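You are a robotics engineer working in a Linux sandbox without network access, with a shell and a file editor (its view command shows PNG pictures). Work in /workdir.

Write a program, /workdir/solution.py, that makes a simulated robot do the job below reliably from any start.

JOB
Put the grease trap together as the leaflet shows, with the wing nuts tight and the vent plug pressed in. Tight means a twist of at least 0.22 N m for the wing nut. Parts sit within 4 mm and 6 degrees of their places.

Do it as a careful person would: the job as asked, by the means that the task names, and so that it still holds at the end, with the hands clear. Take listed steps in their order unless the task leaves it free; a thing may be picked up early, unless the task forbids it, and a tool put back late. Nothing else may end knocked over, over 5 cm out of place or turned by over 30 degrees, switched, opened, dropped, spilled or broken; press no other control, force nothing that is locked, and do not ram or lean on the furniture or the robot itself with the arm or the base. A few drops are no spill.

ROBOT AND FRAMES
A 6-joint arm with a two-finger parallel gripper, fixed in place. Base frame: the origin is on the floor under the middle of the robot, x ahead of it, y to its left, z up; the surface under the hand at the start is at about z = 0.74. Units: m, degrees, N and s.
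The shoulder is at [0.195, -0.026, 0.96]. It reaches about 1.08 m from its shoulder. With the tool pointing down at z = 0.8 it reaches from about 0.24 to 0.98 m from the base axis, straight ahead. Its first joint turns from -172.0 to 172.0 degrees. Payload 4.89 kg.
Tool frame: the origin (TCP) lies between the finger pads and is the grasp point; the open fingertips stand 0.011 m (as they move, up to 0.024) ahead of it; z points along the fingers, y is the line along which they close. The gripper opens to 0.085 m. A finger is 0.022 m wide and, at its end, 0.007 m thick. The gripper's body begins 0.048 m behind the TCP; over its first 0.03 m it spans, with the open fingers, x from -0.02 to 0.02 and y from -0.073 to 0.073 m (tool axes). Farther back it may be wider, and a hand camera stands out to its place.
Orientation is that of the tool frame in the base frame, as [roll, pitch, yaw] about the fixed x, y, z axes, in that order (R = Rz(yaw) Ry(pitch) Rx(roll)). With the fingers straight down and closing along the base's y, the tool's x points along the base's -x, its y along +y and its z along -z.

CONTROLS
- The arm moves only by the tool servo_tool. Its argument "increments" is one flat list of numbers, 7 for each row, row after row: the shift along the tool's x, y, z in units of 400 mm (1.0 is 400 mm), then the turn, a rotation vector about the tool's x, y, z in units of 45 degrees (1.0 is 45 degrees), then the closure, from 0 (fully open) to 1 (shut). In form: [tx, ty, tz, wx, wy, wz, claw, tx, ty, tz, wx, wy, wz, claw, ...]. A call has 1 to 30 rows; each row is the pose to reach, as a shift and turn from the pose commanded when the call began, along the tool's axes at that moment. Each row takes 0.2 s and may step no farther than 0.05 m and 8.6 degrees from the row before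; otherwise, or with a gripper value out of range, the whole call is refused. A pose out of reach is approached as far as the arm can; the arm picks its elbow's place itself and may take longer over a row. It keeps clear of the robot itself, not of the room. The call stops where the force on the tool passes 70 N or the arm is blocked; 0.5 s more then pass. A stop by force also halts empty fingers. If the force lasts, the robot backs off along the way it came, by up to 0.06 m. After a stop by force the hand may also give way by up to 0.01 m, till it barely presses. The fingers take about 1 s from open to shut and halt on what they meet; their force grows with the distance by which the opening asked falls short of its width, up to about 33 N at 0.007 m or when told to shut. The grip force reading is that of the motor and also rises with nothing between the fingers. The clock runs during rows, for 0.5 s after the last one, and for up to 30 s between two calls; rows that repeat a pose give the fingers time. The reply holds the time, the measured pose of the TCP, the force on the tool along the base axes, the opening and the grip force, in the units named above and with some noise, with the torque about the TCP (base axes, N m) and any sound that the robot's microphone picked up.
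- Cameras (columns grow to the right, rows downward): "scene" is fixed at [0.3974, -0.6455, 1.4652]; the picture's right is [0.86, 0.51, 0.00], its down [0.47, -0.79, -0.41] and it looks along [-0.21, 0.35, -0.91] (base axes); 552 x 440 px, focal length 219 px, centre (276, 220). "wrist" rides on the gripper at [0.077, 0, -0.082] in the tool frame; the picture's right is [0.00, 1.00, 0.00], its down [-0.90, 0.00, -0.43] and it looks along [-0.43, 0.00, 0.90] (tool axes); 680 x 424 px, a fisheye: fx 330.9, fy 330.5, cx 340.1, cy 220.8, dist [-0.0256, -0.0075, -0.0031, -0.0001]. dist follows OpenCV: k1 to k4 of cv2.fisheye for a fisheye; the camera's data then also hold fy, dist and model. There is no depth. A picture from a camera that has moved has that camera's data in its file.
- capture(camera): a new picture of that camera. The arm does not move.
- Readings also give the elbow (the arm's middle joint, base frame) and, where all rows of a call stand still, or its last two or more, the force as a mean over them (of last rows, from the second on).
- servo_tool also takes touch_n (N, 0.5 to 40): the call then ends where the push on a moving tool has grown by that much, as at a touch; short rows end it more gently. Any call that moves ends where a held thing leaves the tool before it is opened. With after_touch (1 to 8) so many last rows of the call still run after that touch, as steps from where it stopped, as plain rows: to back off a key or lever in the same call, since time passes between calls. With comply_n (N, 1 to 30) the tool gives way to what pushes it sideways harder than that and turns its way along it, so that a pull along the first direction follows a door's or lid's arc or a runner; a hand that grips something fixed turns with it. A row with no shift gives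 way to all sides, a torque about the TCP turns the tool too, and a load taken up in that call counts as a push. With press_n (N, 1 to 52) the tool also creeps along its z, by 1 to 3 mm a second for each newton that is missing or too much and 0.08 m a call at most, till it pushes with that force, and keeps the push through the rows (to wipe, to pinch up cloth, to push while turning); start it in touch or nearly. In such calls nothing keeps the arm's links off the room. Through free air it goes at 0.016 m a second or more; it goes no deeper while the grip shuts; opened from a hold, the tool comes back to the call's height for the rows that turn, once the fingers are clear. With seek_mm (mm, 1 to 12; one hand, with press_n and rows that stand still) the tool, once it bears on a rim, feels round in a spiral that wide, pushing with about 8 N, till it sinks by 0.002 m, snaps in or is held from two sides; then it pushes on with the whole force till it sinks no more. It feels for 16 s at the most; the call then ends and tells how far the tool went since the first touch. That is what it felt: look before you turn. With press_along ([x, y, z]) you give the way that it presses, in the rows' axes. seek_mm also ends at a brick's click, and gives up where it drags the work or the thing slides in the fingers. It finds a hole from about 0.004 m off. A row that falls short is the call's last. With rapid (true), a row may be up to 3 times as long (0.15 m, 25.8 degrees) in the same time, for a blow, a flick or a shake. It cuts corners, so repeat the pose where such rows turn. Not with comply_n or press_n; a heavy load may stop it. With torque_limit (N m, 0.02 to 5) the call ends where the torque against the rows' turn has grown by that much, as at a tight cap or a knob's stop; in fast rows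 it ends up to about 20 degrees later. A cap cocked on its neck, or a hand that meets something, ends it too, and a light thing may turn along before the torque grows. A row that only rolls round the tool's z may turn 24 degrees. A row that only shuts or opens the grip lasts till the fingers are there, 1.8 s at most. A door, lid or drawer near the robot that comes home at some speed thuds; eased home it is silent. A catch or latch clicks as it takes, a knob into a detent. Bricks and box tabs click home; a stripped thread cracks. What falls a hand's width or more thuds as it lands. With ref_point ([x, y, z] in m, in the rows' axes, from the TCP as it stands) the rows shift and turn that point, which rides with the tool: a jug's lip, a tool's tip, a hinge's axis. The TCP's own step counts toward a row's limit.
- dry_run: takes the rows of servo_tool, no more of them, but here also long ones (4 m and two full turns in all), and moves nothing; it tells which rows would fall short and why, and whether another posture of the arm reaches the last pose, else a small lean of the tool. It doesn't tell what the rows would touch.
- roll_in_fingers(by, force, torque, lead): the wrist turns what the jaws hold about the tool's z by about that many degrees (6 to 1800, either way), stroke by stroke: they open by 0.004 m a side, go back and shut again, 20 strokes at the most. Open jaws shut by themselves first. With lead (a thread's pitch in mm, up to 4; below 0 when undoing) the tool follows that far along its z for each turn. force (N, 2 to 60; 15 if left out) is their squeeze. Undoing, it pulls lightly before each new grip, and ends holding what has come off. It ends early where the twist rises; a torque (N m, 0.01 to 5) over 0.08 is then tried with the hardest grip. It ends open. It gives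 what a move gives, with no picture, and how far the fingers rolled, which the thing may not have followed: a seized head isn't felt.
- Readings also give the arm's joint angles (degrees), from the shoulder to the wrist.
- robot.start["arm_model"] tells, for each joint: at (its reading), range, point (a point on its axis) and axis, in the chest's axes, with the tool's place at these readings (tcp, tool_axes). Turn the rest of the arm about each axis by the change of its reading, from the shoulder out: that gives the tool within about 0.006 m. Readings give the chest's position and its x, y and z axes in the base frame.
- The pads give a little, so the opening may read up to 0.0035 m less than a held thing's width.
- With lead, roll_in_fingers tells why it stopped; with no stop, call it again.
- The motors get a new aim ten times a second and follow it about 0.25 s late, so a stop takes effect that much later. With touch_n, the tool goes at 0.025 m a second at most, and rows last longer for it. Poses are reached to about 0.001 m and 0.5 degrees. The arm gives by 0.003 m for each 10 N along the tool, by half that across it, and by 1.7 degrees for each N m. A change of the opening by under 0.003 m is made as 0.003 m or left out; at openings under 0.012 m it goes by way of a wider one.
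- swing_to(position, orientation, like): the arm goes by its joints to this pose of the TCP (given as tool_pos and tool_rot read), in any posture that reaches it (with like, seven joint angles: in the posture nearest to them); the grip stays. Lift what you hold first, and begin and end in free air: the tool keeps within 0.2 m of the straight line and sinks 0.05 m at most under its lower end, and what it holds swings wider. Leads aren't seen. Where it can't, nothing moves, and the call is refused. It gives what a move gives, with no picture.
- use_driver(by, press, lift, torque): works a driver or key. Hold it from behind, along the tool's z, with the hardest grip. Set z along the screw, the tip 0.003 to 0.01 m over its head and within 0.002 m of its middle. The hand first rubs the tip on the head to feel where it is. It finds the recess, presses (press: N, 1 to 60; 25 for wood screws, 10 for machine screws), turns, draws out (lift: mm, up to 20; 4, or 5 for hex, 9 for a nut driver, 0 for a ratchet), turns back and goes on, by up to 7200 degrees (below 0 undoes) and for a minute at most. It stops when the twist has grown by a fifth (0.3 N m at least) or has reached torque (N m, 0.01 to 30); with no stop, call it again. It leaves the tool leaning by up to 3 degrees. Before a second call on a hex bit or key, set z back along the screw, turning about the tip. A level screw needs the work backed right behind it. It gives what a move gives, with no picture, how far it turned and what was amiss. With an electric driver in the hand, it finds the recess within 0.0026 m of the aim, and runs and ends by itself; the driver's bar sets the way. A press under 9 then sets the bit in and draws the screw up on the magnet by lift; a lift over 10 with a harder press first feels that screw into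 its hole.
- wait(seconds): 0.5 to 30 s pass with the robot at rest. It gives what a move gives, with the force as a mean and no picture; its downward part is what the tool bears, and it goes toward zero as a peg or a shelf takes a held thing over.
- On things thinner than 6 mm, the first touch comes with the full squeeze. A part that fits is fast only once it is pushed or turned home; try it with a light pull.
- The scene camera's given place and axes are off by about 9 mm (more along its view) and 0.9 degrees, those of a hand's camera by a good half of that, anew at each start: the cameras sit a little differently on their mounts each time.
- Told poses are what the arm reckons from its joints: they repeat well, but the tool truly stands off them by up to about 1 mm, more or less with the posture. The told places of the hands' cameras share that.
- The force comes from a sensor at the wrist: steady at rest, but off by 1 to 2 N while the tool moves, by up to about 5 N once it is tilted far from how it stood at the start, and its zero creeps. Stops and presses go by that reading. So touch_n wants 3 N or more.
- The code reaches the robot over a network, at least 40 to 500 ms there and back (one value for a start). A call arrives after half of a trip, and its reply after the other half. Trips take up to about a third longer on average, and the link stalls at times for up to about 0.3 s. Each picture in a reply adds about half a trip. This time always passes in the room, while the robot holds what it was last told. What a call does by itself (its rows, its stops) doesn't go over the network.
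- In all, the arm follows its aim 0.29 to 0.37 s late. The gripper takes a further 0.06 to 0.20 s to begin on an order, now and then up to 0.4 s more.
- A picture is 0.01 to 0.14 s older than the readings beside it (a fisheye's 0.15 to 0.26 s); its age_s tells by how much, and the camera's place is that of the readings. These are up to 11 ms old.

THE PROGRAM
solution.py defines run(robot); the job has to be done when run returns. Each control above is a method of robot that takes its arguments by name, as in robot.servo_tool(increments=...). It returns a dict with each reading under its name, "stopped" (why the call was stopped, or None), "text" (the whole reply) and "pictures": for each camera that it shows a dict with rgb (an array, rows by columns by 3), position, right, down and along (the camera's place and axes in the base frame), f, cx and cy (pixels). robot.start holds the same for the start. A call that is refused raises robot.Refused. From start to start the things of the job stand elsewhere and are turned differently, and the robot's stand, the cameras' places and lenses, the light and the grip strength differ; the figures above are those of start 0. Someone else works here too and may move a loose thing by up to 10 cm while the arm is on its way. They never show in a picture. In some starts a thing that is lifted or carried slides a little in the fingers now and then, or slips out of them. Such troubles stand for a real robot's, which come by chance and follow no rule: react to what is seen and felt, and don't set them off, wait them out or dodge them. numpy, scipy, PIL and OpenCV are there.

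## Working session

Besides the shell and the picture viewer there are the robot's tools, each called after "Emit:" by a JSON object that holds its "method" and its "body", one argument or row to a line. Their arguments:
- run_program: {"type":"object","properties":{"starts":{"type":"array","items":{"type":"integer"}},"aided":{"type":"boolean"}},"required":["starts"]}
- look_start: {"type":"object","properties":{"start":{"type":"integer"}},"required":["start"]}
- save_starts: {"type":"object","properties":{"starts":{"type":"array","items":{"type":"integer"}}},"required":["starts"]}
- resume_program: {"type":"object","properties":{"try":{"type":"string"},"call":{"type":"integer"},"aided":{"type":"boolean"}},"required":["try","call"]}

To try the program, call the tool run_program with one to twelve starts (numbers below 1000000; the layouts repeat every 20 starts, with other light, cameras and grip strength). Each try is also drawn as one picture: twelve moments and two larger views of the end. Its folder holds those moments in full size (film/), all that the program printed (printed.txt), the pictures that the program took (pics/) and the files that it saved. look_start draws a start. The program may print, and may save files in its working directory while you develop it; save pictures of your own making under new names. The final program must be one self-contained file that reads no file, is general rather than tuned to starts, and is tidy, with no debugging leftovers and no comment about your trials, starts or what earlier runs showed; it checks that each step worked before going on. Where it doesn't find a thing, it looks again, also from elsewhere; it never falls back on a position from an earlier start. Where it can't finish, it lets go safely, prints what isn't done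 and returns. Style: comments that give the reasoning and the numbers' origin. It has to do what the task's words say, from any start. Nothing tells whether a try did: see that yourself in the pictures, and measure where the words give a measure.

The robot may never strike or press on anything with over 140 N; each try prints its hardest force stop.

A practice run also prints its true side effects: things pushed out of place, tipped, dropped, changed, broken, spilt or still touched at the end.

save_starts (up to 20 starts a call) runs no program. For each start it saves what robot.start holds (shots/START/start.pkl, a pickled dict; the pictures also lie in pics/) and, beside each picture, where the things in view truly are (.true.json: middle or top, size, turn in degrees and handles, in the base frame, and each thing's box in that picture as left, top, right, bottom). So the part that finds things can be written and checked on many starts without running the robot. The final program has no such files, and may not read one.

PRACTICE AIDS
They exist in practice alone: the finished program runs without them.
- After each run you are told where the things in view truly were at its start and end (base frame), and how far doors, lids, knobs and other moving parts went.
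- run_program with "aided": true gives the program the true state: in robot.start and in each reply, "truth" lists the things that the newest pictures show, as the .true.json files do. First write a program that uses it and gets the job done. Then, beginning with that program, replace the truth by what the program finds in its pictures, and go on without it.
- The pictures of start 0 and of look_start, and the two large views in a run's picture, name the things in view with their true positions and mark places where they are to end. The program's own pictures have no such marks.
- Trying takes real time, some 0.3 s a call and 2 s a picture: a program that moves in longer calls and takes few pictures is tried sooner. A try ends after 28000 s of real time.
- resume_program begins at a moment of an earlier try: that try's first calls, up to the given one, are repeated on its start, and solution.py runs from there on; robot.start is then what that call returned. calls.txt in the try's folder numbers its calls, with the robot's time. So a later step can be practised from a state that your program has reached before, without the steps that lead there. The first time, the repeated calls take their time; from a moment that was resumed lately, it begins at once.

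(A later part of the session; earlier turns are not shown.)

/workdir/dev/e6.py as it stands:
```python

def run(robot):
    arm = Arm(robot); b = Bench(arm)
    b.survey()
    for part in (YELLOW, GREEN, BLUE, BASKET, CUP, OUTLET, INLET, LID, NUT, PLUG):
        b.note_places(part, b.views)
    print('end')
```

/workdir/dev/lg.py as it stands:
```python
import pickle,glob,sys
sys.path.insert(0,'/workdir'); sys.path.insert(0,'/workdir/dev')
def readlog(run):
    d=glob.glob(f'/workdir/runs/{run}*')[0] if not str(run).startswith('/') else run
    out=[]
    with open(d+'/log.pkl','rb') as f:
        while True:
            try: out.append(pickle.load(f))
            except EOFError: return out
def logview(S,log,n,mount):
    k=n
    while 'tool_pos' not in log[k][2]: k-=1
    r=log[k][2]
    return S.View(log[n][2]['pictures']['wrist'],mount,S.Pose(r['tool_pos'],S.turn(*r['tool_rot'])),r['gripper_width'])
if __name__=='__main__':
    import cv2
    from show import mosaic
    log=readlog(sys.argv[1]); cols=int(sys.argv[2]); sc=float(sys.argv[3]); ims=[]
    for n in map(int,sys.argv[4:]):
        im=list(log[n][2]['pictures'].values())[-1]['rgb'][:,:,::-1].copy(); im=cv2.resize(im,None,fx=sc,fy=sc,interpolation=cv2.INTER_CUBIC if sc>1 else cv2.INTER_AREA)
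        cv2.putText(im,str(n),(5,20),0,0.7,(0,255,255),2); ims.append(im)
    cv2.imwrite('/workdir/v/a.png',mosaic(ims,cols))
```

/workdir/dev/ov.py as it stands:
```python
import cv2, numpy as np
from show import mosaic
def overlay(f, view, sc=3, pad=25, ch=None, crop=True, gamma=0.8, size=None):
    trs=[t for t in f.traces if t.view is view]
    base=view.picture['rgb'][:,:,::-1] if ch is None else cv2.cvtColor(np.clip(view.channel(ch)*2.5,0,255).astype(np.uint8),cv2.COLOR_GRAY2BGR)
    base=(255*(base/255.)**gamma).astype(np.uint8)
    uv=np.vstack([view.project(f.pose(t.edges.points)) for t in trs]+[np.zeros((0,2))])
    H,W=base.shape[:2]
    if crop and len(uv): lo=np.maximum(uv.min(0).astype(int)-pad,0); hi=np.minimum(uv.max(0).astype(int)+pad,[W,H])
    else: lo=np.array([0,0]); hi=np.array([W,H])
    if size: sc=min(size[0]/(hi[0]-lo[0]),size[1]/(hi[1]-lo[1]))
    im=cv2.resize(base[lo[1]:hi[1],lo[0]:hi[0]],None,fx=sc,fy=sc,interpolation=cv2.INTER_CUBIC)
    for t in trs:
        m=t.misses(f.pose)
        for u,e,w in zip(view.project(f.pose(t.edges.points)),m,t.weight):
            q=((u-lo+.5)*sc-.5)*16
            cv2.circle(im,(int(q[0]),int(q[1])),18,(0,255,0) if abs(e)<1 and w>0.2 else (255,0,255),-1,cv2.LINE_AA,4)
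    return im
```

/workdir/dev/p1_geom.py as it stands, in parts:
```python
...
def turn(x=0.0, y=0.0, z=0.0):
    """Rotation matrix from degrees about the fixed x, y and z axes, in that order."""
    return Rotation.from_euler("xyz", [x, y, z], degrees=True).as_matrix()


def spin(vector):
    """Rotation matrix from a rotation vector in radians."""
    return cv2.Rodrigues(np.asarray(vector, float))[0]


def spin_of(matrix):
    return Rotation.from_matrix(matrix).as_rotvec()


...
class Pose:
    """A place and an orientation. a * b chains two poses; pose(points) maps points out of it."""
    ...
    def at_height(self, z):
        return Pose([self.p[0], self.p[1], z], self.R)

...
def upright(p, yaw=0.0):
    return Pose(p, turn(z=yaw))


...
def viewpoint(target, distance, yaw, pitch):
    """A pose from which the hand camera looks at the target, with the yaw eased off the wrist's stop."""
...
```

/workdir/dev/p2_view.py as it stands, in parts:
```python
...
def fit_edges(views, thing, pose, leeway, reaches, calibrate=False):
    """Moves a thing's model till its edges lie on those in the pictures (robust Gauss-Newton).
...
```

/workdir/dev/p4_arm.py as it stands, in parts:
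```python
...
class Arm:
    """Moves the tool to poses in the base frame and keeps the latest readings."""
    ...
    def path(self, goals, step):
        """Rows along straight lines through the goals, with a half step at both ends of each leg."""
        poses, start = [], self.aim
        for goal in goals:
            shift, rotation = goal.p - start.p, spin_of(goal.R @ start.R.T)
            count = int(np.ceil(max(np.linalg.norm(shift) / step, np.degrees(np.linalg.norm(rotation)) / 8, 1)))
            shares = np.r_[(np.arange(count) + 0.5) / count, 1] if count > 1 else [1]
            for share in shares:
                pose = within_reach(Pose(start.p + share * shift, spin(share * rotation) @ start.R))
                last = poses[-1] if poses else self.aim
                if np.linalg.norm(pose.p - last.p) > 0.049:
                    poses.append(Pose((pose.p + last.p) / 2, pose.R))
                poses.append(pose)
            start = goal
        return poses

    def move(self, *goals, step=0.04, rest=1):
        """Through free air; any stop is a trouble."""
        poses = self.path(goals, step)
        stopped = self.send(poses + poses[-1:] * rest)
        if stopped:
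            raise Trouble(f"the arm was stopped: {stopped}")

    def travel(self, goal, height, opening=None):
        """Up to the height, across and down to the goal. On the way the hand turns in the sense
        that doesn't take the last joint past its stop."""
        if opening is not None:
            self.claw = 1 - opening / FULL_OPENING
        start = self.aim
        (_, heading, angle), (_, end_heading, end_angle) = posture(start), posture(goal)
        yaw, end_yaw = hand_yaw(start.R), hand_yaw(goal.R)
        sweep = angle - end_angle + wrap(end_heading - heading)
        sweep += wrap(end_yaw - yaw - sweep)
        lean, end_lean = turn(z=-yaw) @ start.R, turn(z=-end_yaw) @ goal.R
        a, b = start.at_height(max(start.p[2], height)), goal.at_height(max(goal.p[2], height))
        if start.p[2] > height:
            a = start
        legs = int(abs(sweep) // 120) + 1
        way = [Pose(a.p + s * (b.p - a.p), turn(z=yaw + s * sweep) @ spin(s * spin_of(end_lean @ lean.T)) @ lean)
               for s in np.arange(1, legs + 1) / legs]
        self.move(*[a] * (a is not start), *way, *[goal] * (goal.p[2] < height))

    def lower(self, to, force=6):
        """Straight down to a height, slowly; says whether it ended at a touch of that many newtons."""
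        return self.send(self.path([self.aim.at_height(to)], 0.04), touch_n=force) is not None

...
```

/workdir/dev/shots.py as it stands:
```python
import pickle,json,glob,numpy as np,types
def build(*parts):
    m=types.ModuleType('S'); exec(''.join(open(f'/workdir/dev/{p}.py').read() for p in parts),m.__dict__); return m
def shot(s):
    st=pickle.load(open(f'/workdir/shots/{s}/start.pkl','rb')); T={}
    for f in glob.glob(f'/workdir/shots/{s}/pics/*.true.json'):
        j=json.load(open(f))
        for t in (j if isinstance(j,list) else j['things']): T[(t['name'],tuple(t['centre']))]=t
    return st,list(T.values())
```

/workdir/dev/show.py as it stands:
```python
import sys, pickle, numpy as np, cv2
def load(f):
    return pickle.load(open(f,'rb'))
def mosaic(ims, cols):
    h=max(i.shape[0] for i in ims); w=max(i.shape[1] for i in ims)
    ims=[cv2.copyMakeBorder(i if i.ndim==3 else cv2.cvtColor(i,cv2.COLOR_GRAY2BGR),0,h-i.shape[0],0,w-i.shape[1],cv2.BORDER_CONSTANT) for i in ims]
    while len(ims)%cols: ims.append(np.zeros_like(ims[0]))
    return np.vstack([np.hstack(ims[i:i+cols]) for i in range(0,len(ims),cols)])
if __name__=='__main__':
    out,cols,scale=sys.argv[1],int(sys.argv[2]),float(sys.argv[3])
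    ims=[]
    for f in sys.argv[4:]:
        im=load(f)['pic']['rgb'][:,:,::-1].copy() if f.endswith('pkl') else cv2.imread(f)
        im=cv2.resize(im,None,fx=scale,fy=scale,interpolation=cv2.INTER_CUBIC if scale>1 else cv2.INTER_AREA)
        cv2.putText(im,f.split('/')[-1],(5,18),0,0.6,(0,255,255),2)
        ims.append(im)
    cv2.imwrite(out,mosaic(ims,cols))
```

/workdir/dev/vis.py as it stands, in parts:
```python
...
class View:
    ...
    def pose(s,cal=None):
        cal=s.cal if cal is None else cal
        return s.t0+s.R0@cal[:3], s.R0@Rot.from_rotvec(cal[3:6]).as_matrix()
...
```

Emit:
{"method": "run_program", "body": {
  "starts": [0,2,3,7],
  "aided": true
}}

```text
start 0: the program crashed; ended at 0 s after 0 calls; force stops 0; side effects: none; picture: runs/008_start0/film.png
truly, at the start (base frame, m): grease trap tank middle [0.356, -0.631, 0.806], turned -137.0 degrees; blue baffle middle [0.22, -0.901, 0.791], turned -51.0 degrees; yellow baffle middle [0.144, -0.808, 0.791], turned -51.0 degrees; green baffle middle [0.182, -0.854, 0.791], turned -51.0 degrees; strainer basket middle [0.109, -0.726, 0.789], turned -141.0 degrees; skimming cup middle [0.028, -0.793, 0.776], turned -141.0 degrees; inlet pipe middle [0.118, -0.965, 0.771], turned -141.0 degrees; outlet pipe middle [0.064, -0.9, 0.786], turned -141.0 degrees; trap lid middle [0.696, -0.358, 0.771], turned 12.0 degrees; wing nut middle [0.352, -0.459, 0.751], turned 45.0 degrees; wing nut middle [0.487, -0.44, 0.754], turned -133.0 degrees; wing nut middle [0.531, -0.481, 0.754], turned -133.0 degrees; wing nut middle [0.575, -0.522, 0.754], turned -133.0 degrees; vent plug middle [0.618, -0.563, 0.758], turned -133.0 degrees
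truly, at the end (base frame, m): grease trap tank middle [0.356, -0.631, 0.806], turned -137.0 degrees; blue baffle middle [0.22, -0.901, 0.791], turned -51.0 degrees; yellow baffle middle [0.144, -0.808, 0.791], turned -51.0 degrees; green baffle middle [0.182, -0.854, 0.791], turned -51.0 degrees; strainer basket middle [0.109, -0.726, 0.789], turned -141.0 degrees; skimming cup middle [0.028, -0.793, 0.776], turned -141.0 degrees; inlet pipe middle [0.118, -0.965, 0.771], turned -141.0 degrees; outlet pipe middle [0.064, -0.9, 0.786], turned -141.0 degrees; trap lid middle [0.696, -0.358, 0.771], turned 12.0 degrees; wing nut middle [0.352, -0.459, 0.751], turned 45.0 degrees; wing nut middle [0.487, -0.44, 0.754], turned -133.0 degrees; wing nut middle [0.531, -0.481, 0.754], turned -133.0 degrees; wing nut middle [0.575, -0.522, 0.754], turned -133.0 degrees; vent plug middle [0.618, -0.563, 0.758], turned -133.0 degrees
Traceback (most recent call last):
  File "solution.py", line 840, in run
    _run(_spy)
    ~~~~^^^^^^
  File "solution.py", line 805, in run
    b.survey()
    ~~~~~~~~^^
  File "solution.py", line 779, in survey
    views = [self.find_tank() if self.tank is None else self.tank_from_above()]
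             ~~~~~~~~~~~~~~^^
  File "solution.py", line 748, in find_tank
    view = self.tank_from_above()
  File "solution.py", line 759, in tank_from_above
    view = self.look_at(self.tank.p + turn(z=self.heading()) @ [0.06, 0, 0], 0.36, self.heading(), -15)
  File "solution.py", line 729, in look_at
    self.arm.travel(viewpoint(target, distance, yaw, pitch), CLEAR, opening)
    ~~~~~~~~~~~~~~~^^^^^^^^^^^^^^^^^^^^^^^^^^^^^^^^^^^^^^^^^^^^^^^^^^^^^^^^^
  File "solution.py", line 658, in travel
    self.move(*[a] * (a is not start), *way, *[goal] * (goal.p[2] < height))
                                              ~~~~~~~^~~~~~~~~~~~~~~~~~~~~~
TypeError: can't multiply sequence by non-int of type 'numpy.bool'

start 2: the program crashed; ended at 0 s after 0 calls; force stops 0; side effects: none; picture: runs/008_start2/film.png
truly, at the start (base frame, m): grease trap tank middle [0.528, 0.494, 0.806], turned 51.0 degrees; blue baffle middle [0.842, 0.399, 0.791], turned 47.0 degrees; yellow baffle middle [0.76, 0.311, 0.791], turned 47.0 degrees; green baffle middle [0.801, 0.355, 0.791], turned 47.0 degrees; strainer basket middle [0.684, 0.266, 0.789], turned -43.0 degrees; skimming cup middle [0.761, 0.194, 0.776], turned -43.0 degrees; inlet pipe middle [0.919, 0.307, 0.771], turned -43.0 degrees; outlet pipe middle [0.862, 0.244, 0.786], turned -43.0 degrees; trap lid middle [0.316, 0.838, 0.771], turned -156.0 degrees; wing nut middle [0.359, 0.507, 0.751], turned 83.0 degrees; wing nut middle [0.368, 0.621, 0.754], turned -45.0 degrees; wing nut middle [0.411, 0.663, 0.754], turned -45.0 degrees; wing nut middle [0.453, 0.706, 0.754], turned -45.0 degrees; vent plug middle [0.495, 0.748, 0.758], turned -45.0 degrees
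truly, at the end (base frame, m): grease trap tank middle [0.528, 0.494, 0.806], turned 51.0 degrees; blue baffle middle [0.842, 0.399, 0.791], turned 47.0 degrees; yellow baffle middle [0.76, 0.311, 0.791], turned 47.0 degrees; green baffle middle [0.801, 0.355, 0.791], turned 47.0 degrees; strainer basket middle [0.684, 0.266, 0.789], turned -43.0 degrees; skimming cup middle [0.761, 0.194, 0.776], turned -43.0 degrees; inlet pipe middle [0.919, 0.307, 0.771], turned -43.0 degrees; outlet pipe middle [0.862, 0.244, 0.786], turned -43.0 degrees; trap lid middle [0.316, 0.838, 0.771], turned -156.0 degrees; wing nut middle [0.359, 0.507, 0.751], turned 83.0 degrees; wing nut middle [0.368, 0.621, 0.754], turned -45.0 degrees; wing nut middle [0.411, 0.663, 0.754], turned -45.0 degrees; wing nut middle [0.453, 0.706, 0.754], turned -45.0 degrees; vent plug middle [0.495, 0.748, 0.758], turned -45.0 degrees
Traceback (most recent call last):
  File "solution.py", line 840, in run
    _run(_spy)
    ~~~~^^^^^^
  File "solution.py", line 805, in run
    b.survey()
    ~~~~~~~~^^
  File "solution.py", line 779, in survey
    views = [self.find_tank() if self.tank is None else self.tank_from_above()]
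             ~~~~~~~~~~~~~~^^
  File "solution.py", line 748, in find_tank
    view = self.tank_from_above()
  File "solution.py", line 759, in tank_from_above
    view = self.look_at(self.tank.p + turn(z=self.heading()) @ [0.06, 0, 0], 0.36, self.heading(), -15)
  File "solution.py", line 729, in look_at
    self.arm.travel(viewpoint(target, distance, yaw, pitch), CLEAR, opening)
    ~~~~~~~~~~~~~~~^^^^^^^^^^^^^^^^^^^^^^^^^^^^^^^^^^^^^^^^^^^^^^^^^^^^^^^^^
  File "solution.py", line 658, in travel
    self.move(*[a] * (a is not start), *way, *[goal] * (goal.p[2] < height))
                                              ~~~~~~~^~~~~~~~~~~~~~~~~~~~~~
TypeError: can't multiply sequence by non-int of type 'numpy.bool'

start 3: the program crashed; ended at 0 s after 0 calls; force stops 0; side effects: none; picture: runs/008_start3/film.png
truly, at the start (base frame, m): grease trap tank middle [0.696, 0.004, 0.806], turned -87.0 degrees; blue baffle middle [0.84, -0.265, 0.791], turned 0.0 degrees; yellow baffle middle [0.72, -0.265, 0.791], turned 0.0 degrees; green baffle middle [0.78, -0.265, 0.791], turned 0.0 degrees; strainer basket middle [0.635, -0.24, 0.789], turned -90.0 degrees; skimming cup middle [0.635, -0.345, 0.776], turned -90.0 degrees; inlet pipe middle [0.825, -0.385, 0.771], turned -90.0 degrees; outlet pipe middle [0.74, -0.385, 0.786], turned -90.0 degrees; trap lid middle [0.593, 0.388, 0.77], turned 171.0 degrees; wing nut middle [0.581, 0.252, 0.754], turned -90.0 degrees; wing nut middle [0.641, 0.252, 0.754], turned -90.0 degrees; vent plug middle [0.821, 0.253, 0.758], turned -90.0 degrees; grease trap parts tray middle [0.725, -0.31, 0.752], turned -90.0 degrees
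truly, at the end (base frame, m): grease trap tank middle [0.696, 0.004, 0.806], turned -87.0 degrees; blue baffle middle [0.84, -0.265, 0.791], turned 0.0 degrees; yellow baffle middle [0.72, -0.265, 0.791], turned 0.0 degrees; green baffle middle [0.78, -0.265, 0.791], turned 0.0 degrees; strainer basket middle [0.635, -0.24, 0.789], turned -90.0 degrees; skimming cup middle [0.635, -0.345, 0.776], turned -90.0 degrees; inlet pipe middle [0.825, -0.385, 0.771], turned -90.0 degrees; outlet pipe middle [0.74, -0.385, 0.786], turned -90.0 degrees; trap lid middle [0.593, 0.388, 0.77], turned 171.0 degrees; wing nut middle [0.581, 0.252, 0.754], turned -90.0 degrees; wing nut middle [0.641, 0.252, 0.754], turned -90.0 degrees; vent plug middle [0.821, 0.253, 0.758], turned -90.0 degrees; grease trap parts tray middle [0.725, -0.31, 0.752], turned -90.0 degrees
Traceback (most recent call last):
  File "solution.py", line 840, in run
    _run(_spy)
    ~~~~^^^^^^
  File "solution.py", line 805, in run
    b.survey()
    ~~~~~~~~^^
  File "solution.py", line 779, in survey
    views = [self.find_tank() if self.tank is None else self.tank_from_above()]
             ~~~~~~~~~~~~~~^^
  File "solution.py", line 748, in find_tank
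    view = self.tank_from_above()
  File "solution.py", line 759, in tank_from_above
    view = self.look_at(self.tank.p + turn(z=self.heading()) @ [0.06, 0, 0], 0.36, self.heading(), -15)
  File "solution.py", line 729, in look_at
    self.arm.travel(viewpoint(target, distance, yaw, pitch), CLEAR, opening)
    ~~~~~~~~~~~~~~~^^^^^^^^^^^^^^^^^^^^^^^^^^^^^^^^^^^^^^^^^^^^^^^^^^^^^^^^^
  File "solution.py", line 658, in travel
    self.move(*[a] * (a is not start), *way, *[goal] * (goal.p[2] < height))
                                              ~~~~~~~^~~~~~~~~~~~~~~~~~~~~~
TypeError: can't multiply sequence by non-int of type 'numpy.bool'

start 7: the program crashed; ended at 0 s after 0 calls; force stops 0; side effects: none; picture: runs/008_start7/film.png
truly, at the start (base frame, m): grease trap tank middle [0.656, -0.209, 0.806], turned -26.0 degrees; blue baffle middle [0.795, -0.472, 0.791], turned 11.0 degrees; yellow baffle middle [0.678, -0.495, 0.791], turned 11.0 degrees; green baffle middle [0.736, -0.484, 0.791], turned 11.0 degrees; strainer basket middle [0.589, -0.488, 0.789], turned -79.0 degrees; skimming cup middle [0.61, -0.591, 0.776], turned -79.0 degrees; inlet pipe middle [0.804, -0.593, 0.771], turned -79.0 degrees; outlet pipe middle [0.721, -0.609, 0.786], turned -79.0 degrees; trap lid middle [0.785, 0.187, 0.771], turned 19.0 degrees; wing nut middle [0.465, 0.012, 0.751], turned 29.0 degrees; wing nut middle [0.665, 0.03, 0.754], turned -90.0 degrees; wing nut middle [0.725, 0.03, 0.754], turned -90.0 degrees; wing nut middle [0.785, 0.03, 0.754], turned -90.0 degrees
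truly, at the end (base frame, m): grease trap tank middle [0.656, -0.209, 0.806], turned -26.0 degrees; blue baffle middle [0.795, -0.472, 0.791], turned 11.0 degrees; yellow baffle middle [0.678, -0.495, 0.791], turned 11.0 degrees; green baffle middle [0.736, -0.484, 0.791], turned 11.0 degrees; strainer basket middle [0.589, -0.488, 0.789], turned -79.0 degrees; skimming cup middle [0.61, -0.591, 0.776], turned -79.0 degrees; inlet pipe middle [0.804, -0.593, 0.771], turned -79.0 degrees; outlet pipe middle [0.721, -0.609, 0.786], turned -79.0 degrees; trap lid middle [0.785, 0.187, 0.771], turned 19.0 degrees; wing nut middle [0.465, 0.012, 0.751], turned 29.0 degrees; wing nut middle [0.665, 0.03, 0.754], turned -90.0 degrees; wing nut middle [0.725, 0.03, 0.754], turned -90.0 degrees; wing nut middle [0.785, 0.03, 0.754], turned -90.0 degrees
Traceback (most recent call last):
  File "solution.py", line 840, in run
    _run(_spy)
    ~~~~^^^^^^
  File "solution.py", line 805, in run
    b.survey()
    ~~~~~~~~^^
  File "solution.py", line 779, in survey
    views = [self.find_tank() if self.tank is None else self.tank_from_above()]
             ~~~~~~~~~~~~~~^^
  File "solution.py", line 748, in find_tank
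    view = self.tank_from_above()
  File "solution.py", line 759, in tank_from_above
    view = self.look_at(self.tank.p + turn(z=self.heading()) @ [0.06, 0, 0], 0.36, self.heading(), -15)
  File "solution.py", line 729, in look_at
    self.arm.travel(viewpoint(target, distance, yaw, pitch), CLEAR, opening)
    ~~~~~~~~~~~~~~~^^^^^^^^^^^^^^^^^^^^^^^^^^^^^^^^^^^^^^^^^^^^^^^^^^^^^^^^^
  File "solution.py", line 658, in travel
    self.move(*[a] * (a is not start), *way, *[goal] * (goal.p[2] < height))
                                              ~~~~~~~^~~~~~~~~~~~~~~~~~~~~~
TypeError: can't multiply sequence by non-int of type 'numpy.bool'
```

```bash
cd /workdir; ls runs; ls -l --time-style=full-iso runs/008*/calls.log runs/009*/calls.log runs/01*/calls.log; cat runs/008*/calls.log | cut -c1-600
```

```text
002_start15
003_start10
004_start10
005_start10
006_start10
007_start10
008_start0
008_start2
008_start3
008_start7
-rw-r--r-- 1 agent agent 236 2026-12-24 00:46:41.021311738 +0000 runs/008_start0/calls.log
-rw-r--r-- 1 agent agent 233 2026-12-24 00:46:40.105311699 +0000 runs/008_start2/calls.log
-rw-r--r-- 1 agent agent 230 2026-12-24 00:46:38.945311650 +0000 runs/008_start3/calls.log
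-rw-r--r-- 1 agent agent 240 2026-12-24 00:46:35.981311525 +0000 runs/008_start7/calls.log
# tank? [('[370.3 -636.5 853.6 | 0.00 0.00 43.58]', (1.0), 196), ('[634.2 -500.5 859.9 | 0.00 0.00 47.21]', (0.57), 196), ('[127.1 -734.9 854.5 | 0.00 0.00 129.09]', (0.6), 196), ('[78.8 -676.9 847.8 | 0.00 0.00 129.13]', (0.38), 196)]
# tank? [('[534.2 502.9 862.2 | 0.00 0.00 51.20]', (1.0), 196), ('[78.5 388.7 844.4 | 0.00 0.00 135.09]', (0.56), 196), ('[597.0 357.4 855.9 | 0.00 0.00 50.09]', (0.46), 196), ('[427.1 -128.8 848.7 | 0.00 0.00 44.46]', (0.78), 127)]
# tank? [('[708.0 19.4 841.1 | 0.00 0.00 92.37]', (0.99), 196), ('[267.5 154.5 864.5 | 0.00 0.00 90.36]', (0.62), 196), ('[699.6 3.0 856.1 | 0.00 0.00 92.72]', (0.96), 133), ('[570.4 -33.7 846.4 | 0.00 0.00 92.64]', (0.44), 196)]
# tank? [('[663.4 -192.7 858.5 | 0.00 0.00 154.40]', (0.67), 196), ('[586.3 -486.6 869.1 | 0.00 0.00 11.24]', (0.66), 196), ('[657.5 -211.2 846.9 | 0.00 0.00 153.92]', (0.99), 196), ('[551.7 -427.6 865.2 | 0.00 0.00 101.00]', (0.49), 196)]ls: cannot access 'runs/009*/calls.log': No such file or directory
ls: cannot access 'runs/01*/calls.log': No such file or directory
```

```bash
cd /workdir/dev; python3 - <<'EOF'
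s=open('p4_arm.py').read()
old=s[s.index("        a, b = start.at_height(max"):s.index("    def lower")]
new='''        a, b = start.at_height(max(start.p[2], height)), goal.at_height(max(goal.p[2], height))
        legs = int(abs(sweep) // 120) + 1
        way = [Pose(a.p + s * (b.p - a.p), turn(z=yaw + s * sweep) @ spin(s * spin_of(end_lean @ lean.T)) @ lean)
               for s in np.arange(1, legs + 1) / legs]
        self.move(a, *way, goal)

'''
s=s.replace(old,new)
s=s.replace('''            count = int(np.ceil(max(np.linalg.norm(shift) / step, np.degrees(np.linalg.norm(rotation)) / 8, 1)))
            shares = np.r_[(np.arange(count) + 0.5) / count, 1] if count > 1 else [1]
''','''            count = int(np.ceil(max(np.linalg.norm(shift) / step, np.degrees(np.linalg.norm(rotation)) / 8) - 1e-6))
            shares = np.r_[(np.arange(count) + 0.5) / count, 1] if count > 1 else [1] * count
''')
s=s.replace('''            start = goal
        return poses
''','''            start = goal
        return poses or [self.aim]
''')
open('p4_arm.py','w').write(s)
EOF
cat p1_geom.py p2_view.py p2b_search.py p3_things.py p4_arm.py p5_find.py e6.py dbg.py > ../solution.py; cd ..; python3 - <<'EOF'
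import sys; sys.path.insert(0,'dev')
from shots import *
import solution as S
st,T=shot(0)
class R:
    start=st
    def servo_tool(s,increments): 
        a=np.reshape(increments,(-1,7)); print(len(a), np.linalg.norm(np.diff(a[:,:3],axis=0),axis=1).max()*.4); return st
a=S.Arm(R()); a.travel(S.viewpoint(np.array([.35,-.6,.85]),.36,-60,-15),.93); a.travel(S.viewpoint(np.array([.12,-.96,.8]),.2,100,-15),.93)
EOF
```

```text
10 0.03424878927562657
30 0.032430342121975174
```

Emit:
{"method": "run_program", "body": {
  "starts": [0,2,3,7,9,17],
  "aided": true
}}

```text
start 0: the program ran to its end; ended at 31 s after 14 calls; force stops 0; side effects: none; picture: runs/009_start0/film.png
truly, at the start (base frame, m): grease trap tank middle [0.356, -0.631, 0.806], turned -137.0 degrees; blue baffle middle [0.22, -0.901, 0.791], turned -51.0 degrees; yellow baffle middle [0.144, -0.808, 0.791], turned -51.0 degrees; green baffle middle [0.182, -0.854, 0.791], turned -51.0 degrees; strainer basket middle [0.109, -0.726, 0.789], turned -141.0 degrees; skimming cup middle [0.028, -0.793, 0.776], turned -141.0 degrees; inlet pipe middle [0.118, -0.965, 0.771], turned -141.0 degrees; outlet pipe middle [0.064, -0.9, 0.786], turned -141.0 degrees; trap lid middle [0.696, -0.358, 0.771], turned 12.0 degrees; wing nut middle [0.352, -0.459, 0.751], turned 45.0 degrees; wing nut middle [0.487, -0.44, 0.754], turned -133.0 degrees; wing nut middle [0.531, -0.481, 0.754], turned -133.0 degrees; wing nut middle [0.575, -0.522, 0.754], turned -133.0 degrees; vent plug middle [0.618, -0.563, 0.758], turned -133.0 degrees
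truly, at the end (base frame, m): grease trap tank middle [0.356, -0.631, 0.806], turned -137.0 degrees; blue baffle middle [0.22, -0.901, 0.791], turned -51.0 degrees; yellow baffle middle [0.144, -0.808, 0.791], turned -51.0 degrees; green baffle middle [0.182, -0.854, 0.791], turned -51.0 degrees; strainer basket middle [0.109, -0.726, 0.789], turned -141.0 degrees; skimming cup middle [0.028, -0.793, 0.776], turned -141.0 degrees; inlet pipe middle [0.118, -0.965, 0.771], turned -141.0 degrees; outlet pipe middle [0.064, -0.9, 0.786], turned -141.0 degrees; trap lid middle [0.696, -0.358, 0.771], turned 12.0 degrees; wing nut middle [0.352, -0.459, 0.751], turned 45.0 degrees; wing nut middle [0.531, -0.481, 0.754], turned -133.0 degrees; wing nut middle [0.575, -0.522, 0.754], turned -133.0 degrees; vent plug middle [0.618, -0.563, 0.758], turned -133.0 degrees; grease trap parts tray middle [0.112, -0.84, 0.752], turned -141.0 degrees
end

start 2: the program ran to its end; ended at 29 s after 14 calls; force stops 0; side effects: none; picture: runs/009_start2/film.png
truly, at the start (base frame, m): grease trap tank middle [0.528, 0.494, 0.806], turned 51.0 degrees; blue baffle middle [0.842, 0.399, 0.791], turned 47.0 degrees; yellow baffle middle [0.76, 0.311, 0.791], turned 47.0 degrees; green baffle middle [0.801, 0.355, 0.791], turned 47.0 degrees; strainer basket middle [0.684, 0.266, 0.789], turned -43.0 degrees; skimming cup middle [0.761, 0.194, 0.776], turned -43.0 degrees; inlet pipe middle [0.919, 0.307, 0.771], turned -43.0 degrees; outlet pipe middle [0.862, 0.244, 0.786], turned -43.0 degrees; trap lid middle [0.316, 0.838, 0.771], turned -156.0 degrees; wing nut middle [0.359, 0.507, 0.751], turned 83.0 degrees; wing nut middle [0.368, 0.621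, 0.754], turned -45.0 degrees; wing nut middle [0.411, 0.663, 0.754], turned -45.0 degrees; wing nut middle [0.453, 0.706, 0.754], turned -45.0 degrees; vent plug middle [0.495, 0.748, 0.758], turned -45.0 degrees
truly, at the end (base frame, m): grease trap tank middle [0.528, 0.494, 0.806], turned 51.0 degrees; blue baffle middle [0.842, 0.399, 0.791], turned 47.0 degrees; yellow baffle middle [0.76, 0.311, 0.791], turned 47.0 degrees; green baffle middle [0.801, 0.355, 0.791], turned 47.0 degrees; strainer basket middle [0.684, 0.266, 0.789], turned -43.0 degrees; skimming cup middle [0.761, 0.194, 0.776], turned -43.0 degrees; inlet pipe middle [0.919, 0.307, 0.771], turned -43.0 degrees; outlet pipe middle [0.862, 0.244, 0.786], turned -43.0 degrees; trap lid middle [0.316, 0.838, 0.771], turned -156.0 degrees; wing nut middle [0.368, 0.621, 0.754], turned -45.0 degrees; wing nut middle [0.411, 0.663, 0.754], turned -45.0 degrees; wing nut middle [0.453, 0.706, 0.754], turned -45.0 degrees; vent plug middle [0.495, 0.748, 0.758], turned -45.0 degrees; grease trap parts tray middle [0.796, 0.284, 0.752], turned -43.0 degrees; grease trap leaflet middle [0.847, 0.661, 0.873], turned -43.0 degrees
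end

start 3: the program ran to its end; ended at 35 s after 14 calls; force stops 0; side effects: none; picture: runs/009_start3/film.png
truly, at the start (base frame, m): grease trap tank middle [0.696, 0.004, 0.806], turned -87.0 degrees; blue baffle middle [0.84, -0.265, 0.791], turned 0.0 degrees; yellow baffle middle [0.72, -0.265, 0.791], turned 0.0 degrees; green baffle middle [0.78, -0.265, 0.791], turned 0.0 degrees; strainer basket middle [0.635, -0.24, 0.789], turned -90.0 degrees; skimming cup middle [0.635, -0.345, 0.776], turned -90.0 degrees; inlet pipe middle [0.825, -0.385, 0.771], turned -90.0 degrees; outlet pipe middle [0.74, -0.385, 0.786], turned -90.0 degrees; trap lid middle [0.593, 0.388, 0.77], turned 171.0 degrees; wing nut middle [0.581, 0.252, 0.754], turned -90.0 degrees; wing nut middle [0.641, 0.252, 0.754], turned -90.0 degrees; vent plug middle [0.821, 0.253, 0.758], turned -90.0 degrees; grease trap parts tray middle [0.725, -0.31, 0.752], turned -90.0 degrees
truly, at the end (base frame, m): grease trap tank middle [0.696, 0.004, 0.806], turned -87.0 degrees; blue baffle middle [0.84, -0.265, 0.791], turned 0.0 degrees; yellow baffle middle [0.72, -0.265, 0.791], turned 0.0 degrees; green baffle middle [0.78, -0.265, 0.791], turned 0.0 degrees; strainer basket middle [0.635, -0.24, 0.789], turned -90.0 degrees; skimming cup middle [0.635, -0.345, 0.776], turned -90.0 degrees; inlet pipe middle [0.825, -0.385, 0.771], turned -90.0 degrees; outlet pipe middle [0.74, -0.385, 0.786], turned -90.0 degrees; trap lid middle [0.593, 0.388, 0.77], turned 171.0 degrees; wing nut middle [0.581, 0.252, 0.754], turned -90.0 degrees; vent plug middle [0.821, 0.253, 0.758], turned -90.0 degrees; grease trap parts tray middle [0.725, -0.31, 0.752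], turned -90.0 degrees
end

start 7: the program ran to its end; ended at 29 s after 14 calls; force stops 0; side effects: none; picture: runs/009_start7/film.png
truly, at the start (base frame, m): grease trap tank middle [0.656, -0.209, 0.806], turned -26.0 degrees; blue baffle middle [0.795, -0.472, 0.791], turned 11.0 degrees; yellow baffle middle [0.678, -0.495, 0.791], turned 11.0 degrees; green baffle middle [0.736, -0.484, 0.791], turned 11.0 degrees; strainer basket middle [0.589, -0.488, 0.789], turned -79.0 degrees; skimming cup middle [0.61, -0.591, 0.776], turned -79.0 degrees; inlet pipe middle [0.804, -0.593, 0.771], turned -79.0 degrees; outlet pipe middle [0.721, -0.609, 0.786], turned -79.0 degrees; trap lid middle [0.785, 0.187, 0.771], turned 19.0 degrees; wing nut middle [0.465, 0.012, 0.751], turned 29.0 degrees; wing nut middle [0.665, 0.03, 0.754], turned -90.0 degrees; wing nut middle [0.725, 0.03, 0.754], turned -90.0 degrees; wing nut middle [0.785, 0.03, 0.754], turned -90.0 degrees
truly, at the end (base frame, m): grease trap tank middle [0.656, -0.209, 0.806], turned -26.0 degrees; blue baffle middle [0.795, -0.472, 0.791], turned 11.0 degrees; yellow baffle middle [0.678, -0.495, 0.791], turned 11.0 degrees; green baffle middle [0.736, -0.484, 0.791], turned 11.0 degrees; strainer basket middle [0.589, -0.488, 0.789], turned -79.0 degrees; skimming cup middle [0.61, -0.591, 0.776], turned -79.0 degrees; inlet pipe middle [0.804, -0.593, 0.771], turned -79.0 degrees; outlet pipe middle [0.721, -0.609, 0.786], turned -79.0 degrees; trap lid middle [0.785, 0.187, 0.771], turned 19.0 degrees; wing nut middle [0.465, 0.012, 0.751], turned 29.0 degrees; wing nut middle [0.665, 0.03, 0.754], turned -90.0 degrees; wing nut middle [0.725, 0.03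, 0.754], turned -90.0 degrees; wing nut middle [0.785, 0.03, 0.754], turned -90.0 degrees; vent plug middle [0.845, 0.03, 0.758], turned -90.0 degrees; grease trap parts tray middle [0.691, -0.539, 0.752], turned -79.0 degrees
end

start 9: the program ran to its end; ended at 47 s after 24 calls; force stops 0; side effects: none; picture: runs/009_start9/film.png
truly, at the start (base frame, m): grease trap tank middle [0.542, 0.472, 0.806], turned -111.0 degrees; blue baffle middle [0.799, 0.364, 0.791], turned 41.0 degrees; yellow baffle middle [0.709, 0.285, 0.791], turned 41.0 degrees; green baffle middle [0.754, 0.324, 0.791], turned 41.0 degrees; strainer basket middle [0.628, 0.248, 0.789], turned -49.0 degrees; skimming cup middle [0.697, 0.169, 0.776], turned -49.0 degrees; inlet pipe middle [0.867, 0.264, 0.771], turned -49.0 degrees; outlet pipe middle [0.803, 0.208, 0.786], turned -49.0 degrees; trap lid middle [0.338, 0.863, 0.771], turned 6.0 degrees; wing nut middle [0.293, 0.485, 0.751], turned 178.0 degrees; wing nut middle [0.378, 0.633, 0.754], turned -45.0 degrees; wing nut middle [0.421, 0.675, 0.754], turned -45.0 degrees; wing nut middle [0.463, 0.718, 0.754], turned -45.0 degrees; vent plug middle [0.505, 0.76, 0.758], turned -45.0 degrees; grease trap parts tray middle [0.364, 0.732, 0.748], turned -45.0 degrees
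truly, at the end (base frame, m): grease trap tank middle [0.542, 0.472, 0.806], turned -111.0 degrees; blue baffle middle [0.799, 0.364, 0.791], turned 41.0 degrees; yellow baffle middle [0.709, 0.285, 0.791], turned 41.0 degrees; green baffle middle [0.754, 0.324, 0.791], turned 41.0 degrees; strainer basket middle [0.628, 0.248, 0.789], turned -49.0 degrees; skimming cup middle [0.697, 0.169, 0.776], turned -49.0 degrees; inlet pipe middle [0.867, 0.264, 0.771], turned -49.0 degrees; outlet pipe middle [0.803, 0.208, 0.786], turned -49.0 degrees; trap lid middle [0.338, 0.863, 0.771], turned 6.0 degrees; wing nut middle [0.293, 0.485, 0.751], turned 178.0 degrees; wing nut middle [0.378, 0.633, 0.754], turned -45.0 degrees; wing nut middle [0.421, 0.675, 0.754], turned -45.0 degrees; vent plug middle [0.505, 0.76, 0.758], turned -45.0 degrees; grease trap parts tray middle [0.742, 0.254, 0.752], turned -49.0 degrees; grease trap leaflet middle [0.82, 0.644, 0.873], turned -55.0 degrees
end

start 17: the program crashed; ended at 81 s after 42 calls; force stops 0; side effects: none; picture: runs/009_start17/film.png
truly, at the start (base frame, m): grease trap tank middle [0.464, 0.538, 0.806], turned 65.0 degrees; blue baffle middle [0.79, 0.428, 0.791], turned 40.0 degrees; yellow baffle middle [0.697, 0.352, 0.791], turned 40.0 degrees; green baffle middle [0.743, 0.39, 0.791], turned 40.0 degrees; strainer basket middle [0.616, 0.316, 0.789], turned -50.0 degrees; skimming cup middle [0.683, 0.236, 0.776], turned -50.0 degrees; inlet pipe middle [0.855, 0.326, 0.771], turned -50.0 degrees; outlet pipe middle [0.789, 0.272, 0.786], turned -50.0 degrees; trap lid middle [0.202, 0.853, 0.771], turned 68.0 degrees; wing nut middle [0.191, 0.601, 0.751], turned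 65.0 degrees; wing nut middle [0.308, 0.704, 0.754], turned -45.0 degrees; wing nut middle [0.35, 0.746, 0.754], turned -45.0 degrees; wing nut middle [0.392, 0.788, 0.754], turned -45.0 degrees; vent plug middle [0.435, 0.831, 0.758], turned -45.0 degrees
truly, at the end (base frame, m): grease trap tank middle [0.464, 0.538, 0.806], turned 65.0 degrees; blue baffle middle [0.79, 0.428, 0.791], turned 40.0 degrees; yellow baffle middle [0.697, 0.352, 0.791], turned 40.0 degrees; green baffle middle [0.743, 0.39, 0.791], turned 40.0 degrees; strainer basket middle [0.616, 0.316, 0.789], turned -50.0 degrees; skimming cup middle [0.683, 0.236, 0.776], turned -50.0 degrees; inlet pipe middle [0.855, 0.326, 0.771], turned -50.0 degrees; outlet pipe middle [0.789, 0.272, 0.786], turned -50.0 degrees; trap lid middle [0.202, 0.853, 0.771], turned 68.0 degrees; wing nut middle [0.191, 0.601, 0.751], turned 65.0 degrees; wing nut middle [0.308, 0.704, 0.754], turned -45.0 degrees; wing nut middle [0.35, 0.746, 0.754], turned -45.0 degrees; wing nut middle [0.392, 0.788, 0.754], turned -45.0 degrees; vent plug middle [0.435, 0.831, 0.758], turned -45.0 degrees; grease trap parts tray middle [0.73, 0.32, 0.752], turned -50.0 degrees
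Traceback (most recent call last):
  File "solution.py", line 838, in run
    _run(_spy)
    ~~~~^^^^^^
  File "solution.py", line 803, in run
    b.survey()
    ~~~~~~~~^^
  File "solution.py", line 792, in survey
    raise Trouble("the tank couldn't be measured")
<run_path>.Trouble: the tank couldn't be measured
```

```bash
cd /workdir; ls runs; cat runs/009_start0/calls.log | cut -c1-420
```

```text
002_start15
003_start10
004_start10
005_start10
006_start10
007_start10
008_start0
008_start2
008_start3
008_start7
009_start0
009_start17
009_start2
009_start3
009_start7
009_start9
# tank? [('[370.3 -636.5 853.6 | 0.00 0.00 43.58]', (1.0), 196), ('[634.2 -500.5 859.9 | 0.00 0.00 47.21]', (0.57), 196), ('[127.1 -734.9 854.5 | 0.00 0.00 129.09]', (0.6), 196), ('[78.8 -676.9 847.8 | 0.00 0.00 129.13]', (0.38), 196)]
1 t6.0 r12  p[0.386, -0.6614, 1.1076] [-180.0, -14.9, 116.0] F[-0.6, -0.1, 0.8] M-0.03 w0.0852 g0.2 j-9.1 
2 capture wrist real12 
# tank above [346.7 -640.4 859.4 | 0.00 0.00 43.31] 1.0 196
3 t9.1 r9  p[0.634, -0.5475, 1.0878] [-180.0, -4.9, 113.9] F[-0.9, 0.5, 0.7] M0.0 w0.0852 g0.1 j12.3 
4 capture wrist real17 
5 t13.2 r14  p[0.6352, -0.5441, 1.0881] [180.0, -4.9, -155.9] F[-0.4, -0.1, -0.6] M0.0 w0.0852 g0.0 j-75.8 
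6 capture wrist real23 
7 t16.8 r12  p[0.3658, -0.6611, 0.9476] [179.8, -22.0, 133.4] F[-0.3, 0.0, 1.3] M-0.02 w0.0852 g0.0 j-24.4 
8 capture wrist real27 
9 t23.4 r27  p[0.3274, -0.6197, 0.9476] [-179.9, -22.0, -46.6] F[0.2, 0.0, -0.9] M0.0 w0.0852 g0.0 j145.8 
10 capture wrist real35 
11 t27.0 r12  p[0.0823, -0.7909, 1.0877] [179.9, -4.9, 23.9] F[0.0, 0.9, 0.2] M-0.01 w0.0852 g0.1 j56.6 
12 capture wrist real39 
13 t31.0 r14  p[0.086, -0.7928, 1.0882] [179.9, -4.8, 113.9] F[-0.5, 0.4, 0.6] M0.0 w0.0852 g0.2 j-31.0 
14 capture wrist real46 
# facing cup ring 0.24 0.45
# tank [351.0 -635.5 851.9 | 0.00 0.00 43.44] 0.83 962 [ 0.0018 -0.0065  0.0064 -0.0077  0.0104  0.0002]
# matches yellow baffle [('[139.9 -801.7 838.9 | -0.00 0.21 129.68]', (0.73), (0.2), 774), ('[157.2 -786.9 838.8 | -0.00 0.73 129.60]', (0.64), (0.1), 790), ('[121.3 -817.2 839.0 | -0.01 2.89 129.56]', (0.57), (0.19), 745), ('[185.1 -775.3 839.3 | -0.02 -1.23 127.24]', (0.49), (0.21), 808), ('[104.3 -831.4 838.9 | -0.01 2.76 129.58]', (0.37), (0.19), 705)]
# matches green baffle [('[177.4 -859.2 837.8 | -0.01 1.06 129.46]', (0.56), (0.56), 800), ('[208.1 -832.5 838.8 | -0.00 1.80 129.92]', (0.51), (0.26), 828), ('[177.4 -859.2 837.9 | -0.01 1.07 129.46]', (0.43), (0.56), 800), ('[222.1 -819.5 839.2 | -0.06 1.93 131.62]', (0.37), (0.2), 828), ('[142.3 -887.2 839.3 | 0.00 3.73 130.21]', (0.28), (0.25), 724)]
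# matches blue baffle [('[221.1 -898.9 839.8 | -0.01 2.07 129.75]', (0.66), (0.51), 760), ('[242.1 -880.1 840.8 | 0.01 1.79 130.76]', (0.62), (0.29), 772), ('[214.4 -906.0 838.5 | -0.05 1.15 130.24]', (0.51), (0.49), 757), ('[261.8 -862.8 839.8 | -0.00 0.38 134.39]', (0.49), (0.21), 744), ('[279.6 -843.2 839.3 | 0.06 2.12 137.98]', (0.38), (0.17), 666)]
# matches strainer basket [('[107.3 -729.0 832.7 | 0.00 0.00 38.79]', (0.32), (0.56), 496), ('[400.7 -527.0 834.1 | 0.00 0.00 37.31]', (0.2), (0.18), 539), ('[869.4 -959.5 833.9 | 0.00 0.00 43.17]', (0.19), (0.41), 108), ('[740.3 -904.2 834.0 | 0.00 0.00 32.81]', (0.19), (0.32), 286), ('[774.0 -859.8 833.6 | 0.00 0.00 42.07]', (0.19), (0.32), 324)]
# matches skimming cup [('[23.4 -798.5 805.3 | 0.00 0.00 0.00]', (0.38), (0.53), 728), ('[34.6 -787.4 808.5 | 0.00 0.00 0.00]', (0.19), (0.26), 742)]
# matches outlet pipe [('[59.2 -904.6 826.4 | 0.00 0.00 0.00]', (0.53), (0.7), 192), ('[133.3 -942.2 828.3 | 0.00 0.00 0.00]', (0.33), (0.39), 195), ('[60.9 -892.1 828.1 | 0.00 0.00 0.00]', (0.32), (0.48), 192), ('[107.8 -950.6 827.9 | 0.00 0.00 0.00]', (0.3), (0.34), 192), ('[564.7 -830.6 828.3 | 0.00 0.00 0.00]', (0.28), (0.31), 192)]
# matches inlet pipe [('[113.2 -971.0 797.3 | 0.00 0.00 0.00]', (0.58), (0.74), 237), ('[36.8 -927.5 798.2 | 0.00 0.00 0.00]', (0.37), (0.43), 192), ('[54.2 -904.7 798.1 | 0.00 0.00 0.00]', (0.3), (0.26), 227), ('[626.7 -705.1 798.4 | 0.00 0.00 0.00]', (0.27), (0.37), 192), ('[812.4 -887.7 797.9 | 0.00 0.00 0.00]', (0.25), (0.39), 192)]
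# matches lid [('[692.0 -362.2 754.2 | -0.56 -0.76 11.91]', (0.6), (0.7), 766), ('[321.2 -641.1 751.6 | -0.18 -0.89 43.62]', (0.27), (0.35), 1145), ('[769.4 -345.3 753.0 | -0.38 0.39 12.17]', (0.27), (0.33), 733), ('[395.9 -630.3 753.6 | 5.10 0.43 43.48]', (0.27), (0.32), 1150), ('[620.9 -377.7 753.5 | -0.65 0.25 12.51]', (0.27), (0.34), 868)]
# matches wing nut [('[347.6 -463.9 748.0 | 0.00 0.00 45.50]', (0.54), (0.81), 321), ('[785.5 -967.2 755.5 | 0.00 0.00 108.17]', (0.32), (0.34), 110), ('[796.2 -987.0 752.5 | 0.00 0.00 107.07]', (0.32), (0.28), 106), ('[169.9 -785.8 754.3 | 0.00 0.00 44.34]', (0.31), (0.26), 397), ('[338.2 -474.4 749.6 | 0.00 0.00 23.39]', (0.3), (0.32), 317), ('[778.4 -953.0 754.1 | 0.00 0.00 101.27]', (0.29), (0.24), 109), ('[44.5 
# matches vent plug [('[613.8 -567.2 769.5 | 0.00 0.00 0.00]', (0.59), (0.53), 509), ('[490.9 -868.6 770.2 | 0.00 0.00 0.00]', (0.25), (0.21), 208), ('[742.1 -939.3 769.9 | 0.00 0.00 0.00]', (0.23), (0.25), 190), ('[537.0 -983.4 770.1 | 0.00 0.00 0.00]', (0.19), (0.22), 107), ('[904.6 -766.8 769.9 | 0.00 0.00 0.00]', (0.19), (0.14), 273)]
```

```bash
cd /workdir; grep -h "^# tank \[\|facing" runs/009_start*/calls.log; cat > dev/t11.py <<'EOF'
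import sys,cv2
from shots import *
from lg import *
from ov import overlay
from show import mosaic
S=build('p1_geom','p2_view','p2b_search','p3_things','p4_arm','p5_find')
log=readlog(sys.argv[1]); mount=np.zeros(6)
tk=[t for t in log[0][2]['truth'] if 'tank' in t['name']][0]; T=S.upright([*tk['centre'][:2],S.TANK_TOP],tk['yaw'])
views=[logview(S,log,n,mount) for n in range(2,15,2)]
print({k:v for k,v in views[0].picture.items() if k!='rgb'})
f=S.fit_edges(views,S.TANK,T,(10,10,0.5,0,0,3),(16,10,6,3,2),calibrate=True)
print(f.pose.p*1000-T.p*1000,f.pose.yaw-T.yaw,f.support,mount.round(4))
for v in views:
    g=S.fit_edges([v],S.TANK,f.pose,(10,10,10,0,0,3),(8,6,3,2)); print((g.pose.p-f.pose.p).round(4)*1000,round(g.pose.yaw-f.pose.yaw,2),round(g.support,2),g.count,v.picture.get('age_s'))
cv2.imwrite('/workdir/v/a.png',mosaic([overlay(f,v,1,crop=False) for v in views],3))
EOF
cd dev; python3 t11.py 009_start0; python3 t11.py 009_start17
```

```text
# facing cup ring 0.24 0.45
# tank [351.0 -635.5 851.9 | 0.00 0.00 43.44] 0.83 962 [ 0.0018 -0.0065  0.0064 -0.0077  0.0104  0.0002]
# facing cup ring 0.19 0.16
# tank [470.4 534.1 852.2 | 0.00 0.00 64.79] 0.75 923 [ 0.0032 -0.0055  0.0118 -0.0085  0.0038 -0.003 ]
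# facing cup ring 0.31 0.22
# tank [466.7 533.8 852.2 | 0.00 0.00 64.70] 0.76 928 [ 0.0065 -0.0091  0.0101 -0.0134  0.0019 -0.0038]
# facing cup ring 0.28 0.18
# tank [467.0 534.5 852.4 | 0.00 0.00 64.81] 0.7 927 [ 0.0063 -0.0101  0.0092 -0.0187  0.0024 -0.0046]
# facing cup ring 0.53 0.19
# tank [527.9 494.6 853.1 | 0.00 0.00 50.96] 0.99 924 [ 0.0003  0.0022  0.0009 -0.0036  0.0035 -0.0103]
# facing cup ring 0.18 0.59
# tank [695.2 3.5 853.0 | 0.00 0.00 92.66] 0.98 986 [-0.0019 -0.0054  0.0044  0.001   0.0093 -0.0006]
# facing cup ring 0.23 0.55
# tank [655.7 -210.1 853.3 | 0.00 0.00 154.30] 0.99 928 [ 0.0009 -0.0015 -0.0052 -0.0079 -0.0002 -0.0042]
# facing cup ring 0.16 0.7
# tank [542.4 471.1 853.1 | 0.00 0.00 68.83] 0.99 930 [ 0.0056 -0.0008 -0.0184  0.0099  0.0007  0.0054]
{'position': array([ 0.3624, -0.6124,  1.2056]), 'right': array([0.8995, 0.4369, 0.0016]), 'down': array([ 0.4291, -0.8841,  0.1853]), 'along': array([ 0.0824, -0.166 , -0.9827]), 'f': 330.9, 'cx': 340.1, 'cy': 220.8, 'fy': 330.5, 'dist': array([-0.0256, -0.0075, -0.0031, -0.0001]), 'model': 'fisheye', 'age_s': 0.197}
[ 0.69416519  0.82238522 -0.25092584] 0.4502713532246787 0.9793601651186791 [ 0.0096 -0.0034  0.0054  0.007   0.0095 -0.0003]
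[-0.1 -0.   0.1] -0.04 1.0 196 0.197
[0.8 0.6 0.7] -0.0 0.99 196 0.181
[ 0.2 -0.1 -0. ] -0.12 1.0 38 0.191
[ 0.  -0.   0.2] 0.03 0.96 171 0.19
[-0.1 -0.   0.6] 0.06 0.96 170 0.19
[0.5 0.2 0.2] 0.1 0.83 6 0.192
[-1.1 -0.5  1. ] -0.14 0.97 192 0.196
{'position': array([0.4536, 0.5347, 1.2059]), 'right': array([-0.8066,  0.5911,  0.0024]), 'down': array([0.581 , 0.7922, 0.1865]), 'along': array([ 0.1084,  0.1518, -0.9825]), 'f': 330.9, 'cx': 340.1, 'cy': 220.8, 'fy': 330.5, 'dist': array([-0.0256, -0.0075, -0.0031, -0.0001]), 'model': 'fisheye', 'age_s': 0.213}
[-0.37560939 -0.4342356  -0.13432182] -0.30319362607215794 0.9912854030501089 [ 0.0089 -0.0014  0.0124  0.0055  0.0075 -0.0022]
[ 0.2 -0.2 -0.3] -0.05 1.0 196 0.213
[ 1.2 -0.6 -1.6] -0.08 1.0 183 0.239
[0. 0. 0.] 0.0 0.0 0 0.221
[-0.1 -0.1  0.5] -0.03 0.98 165 0.237
[0.1 0.2 0.2] 0.07 0.97 178 0.231
[0. 0. 0.] 0.0 0.0 0 0.234
[-0.7  0.6 -1. ] -0.05 1.0 196 0.229
```

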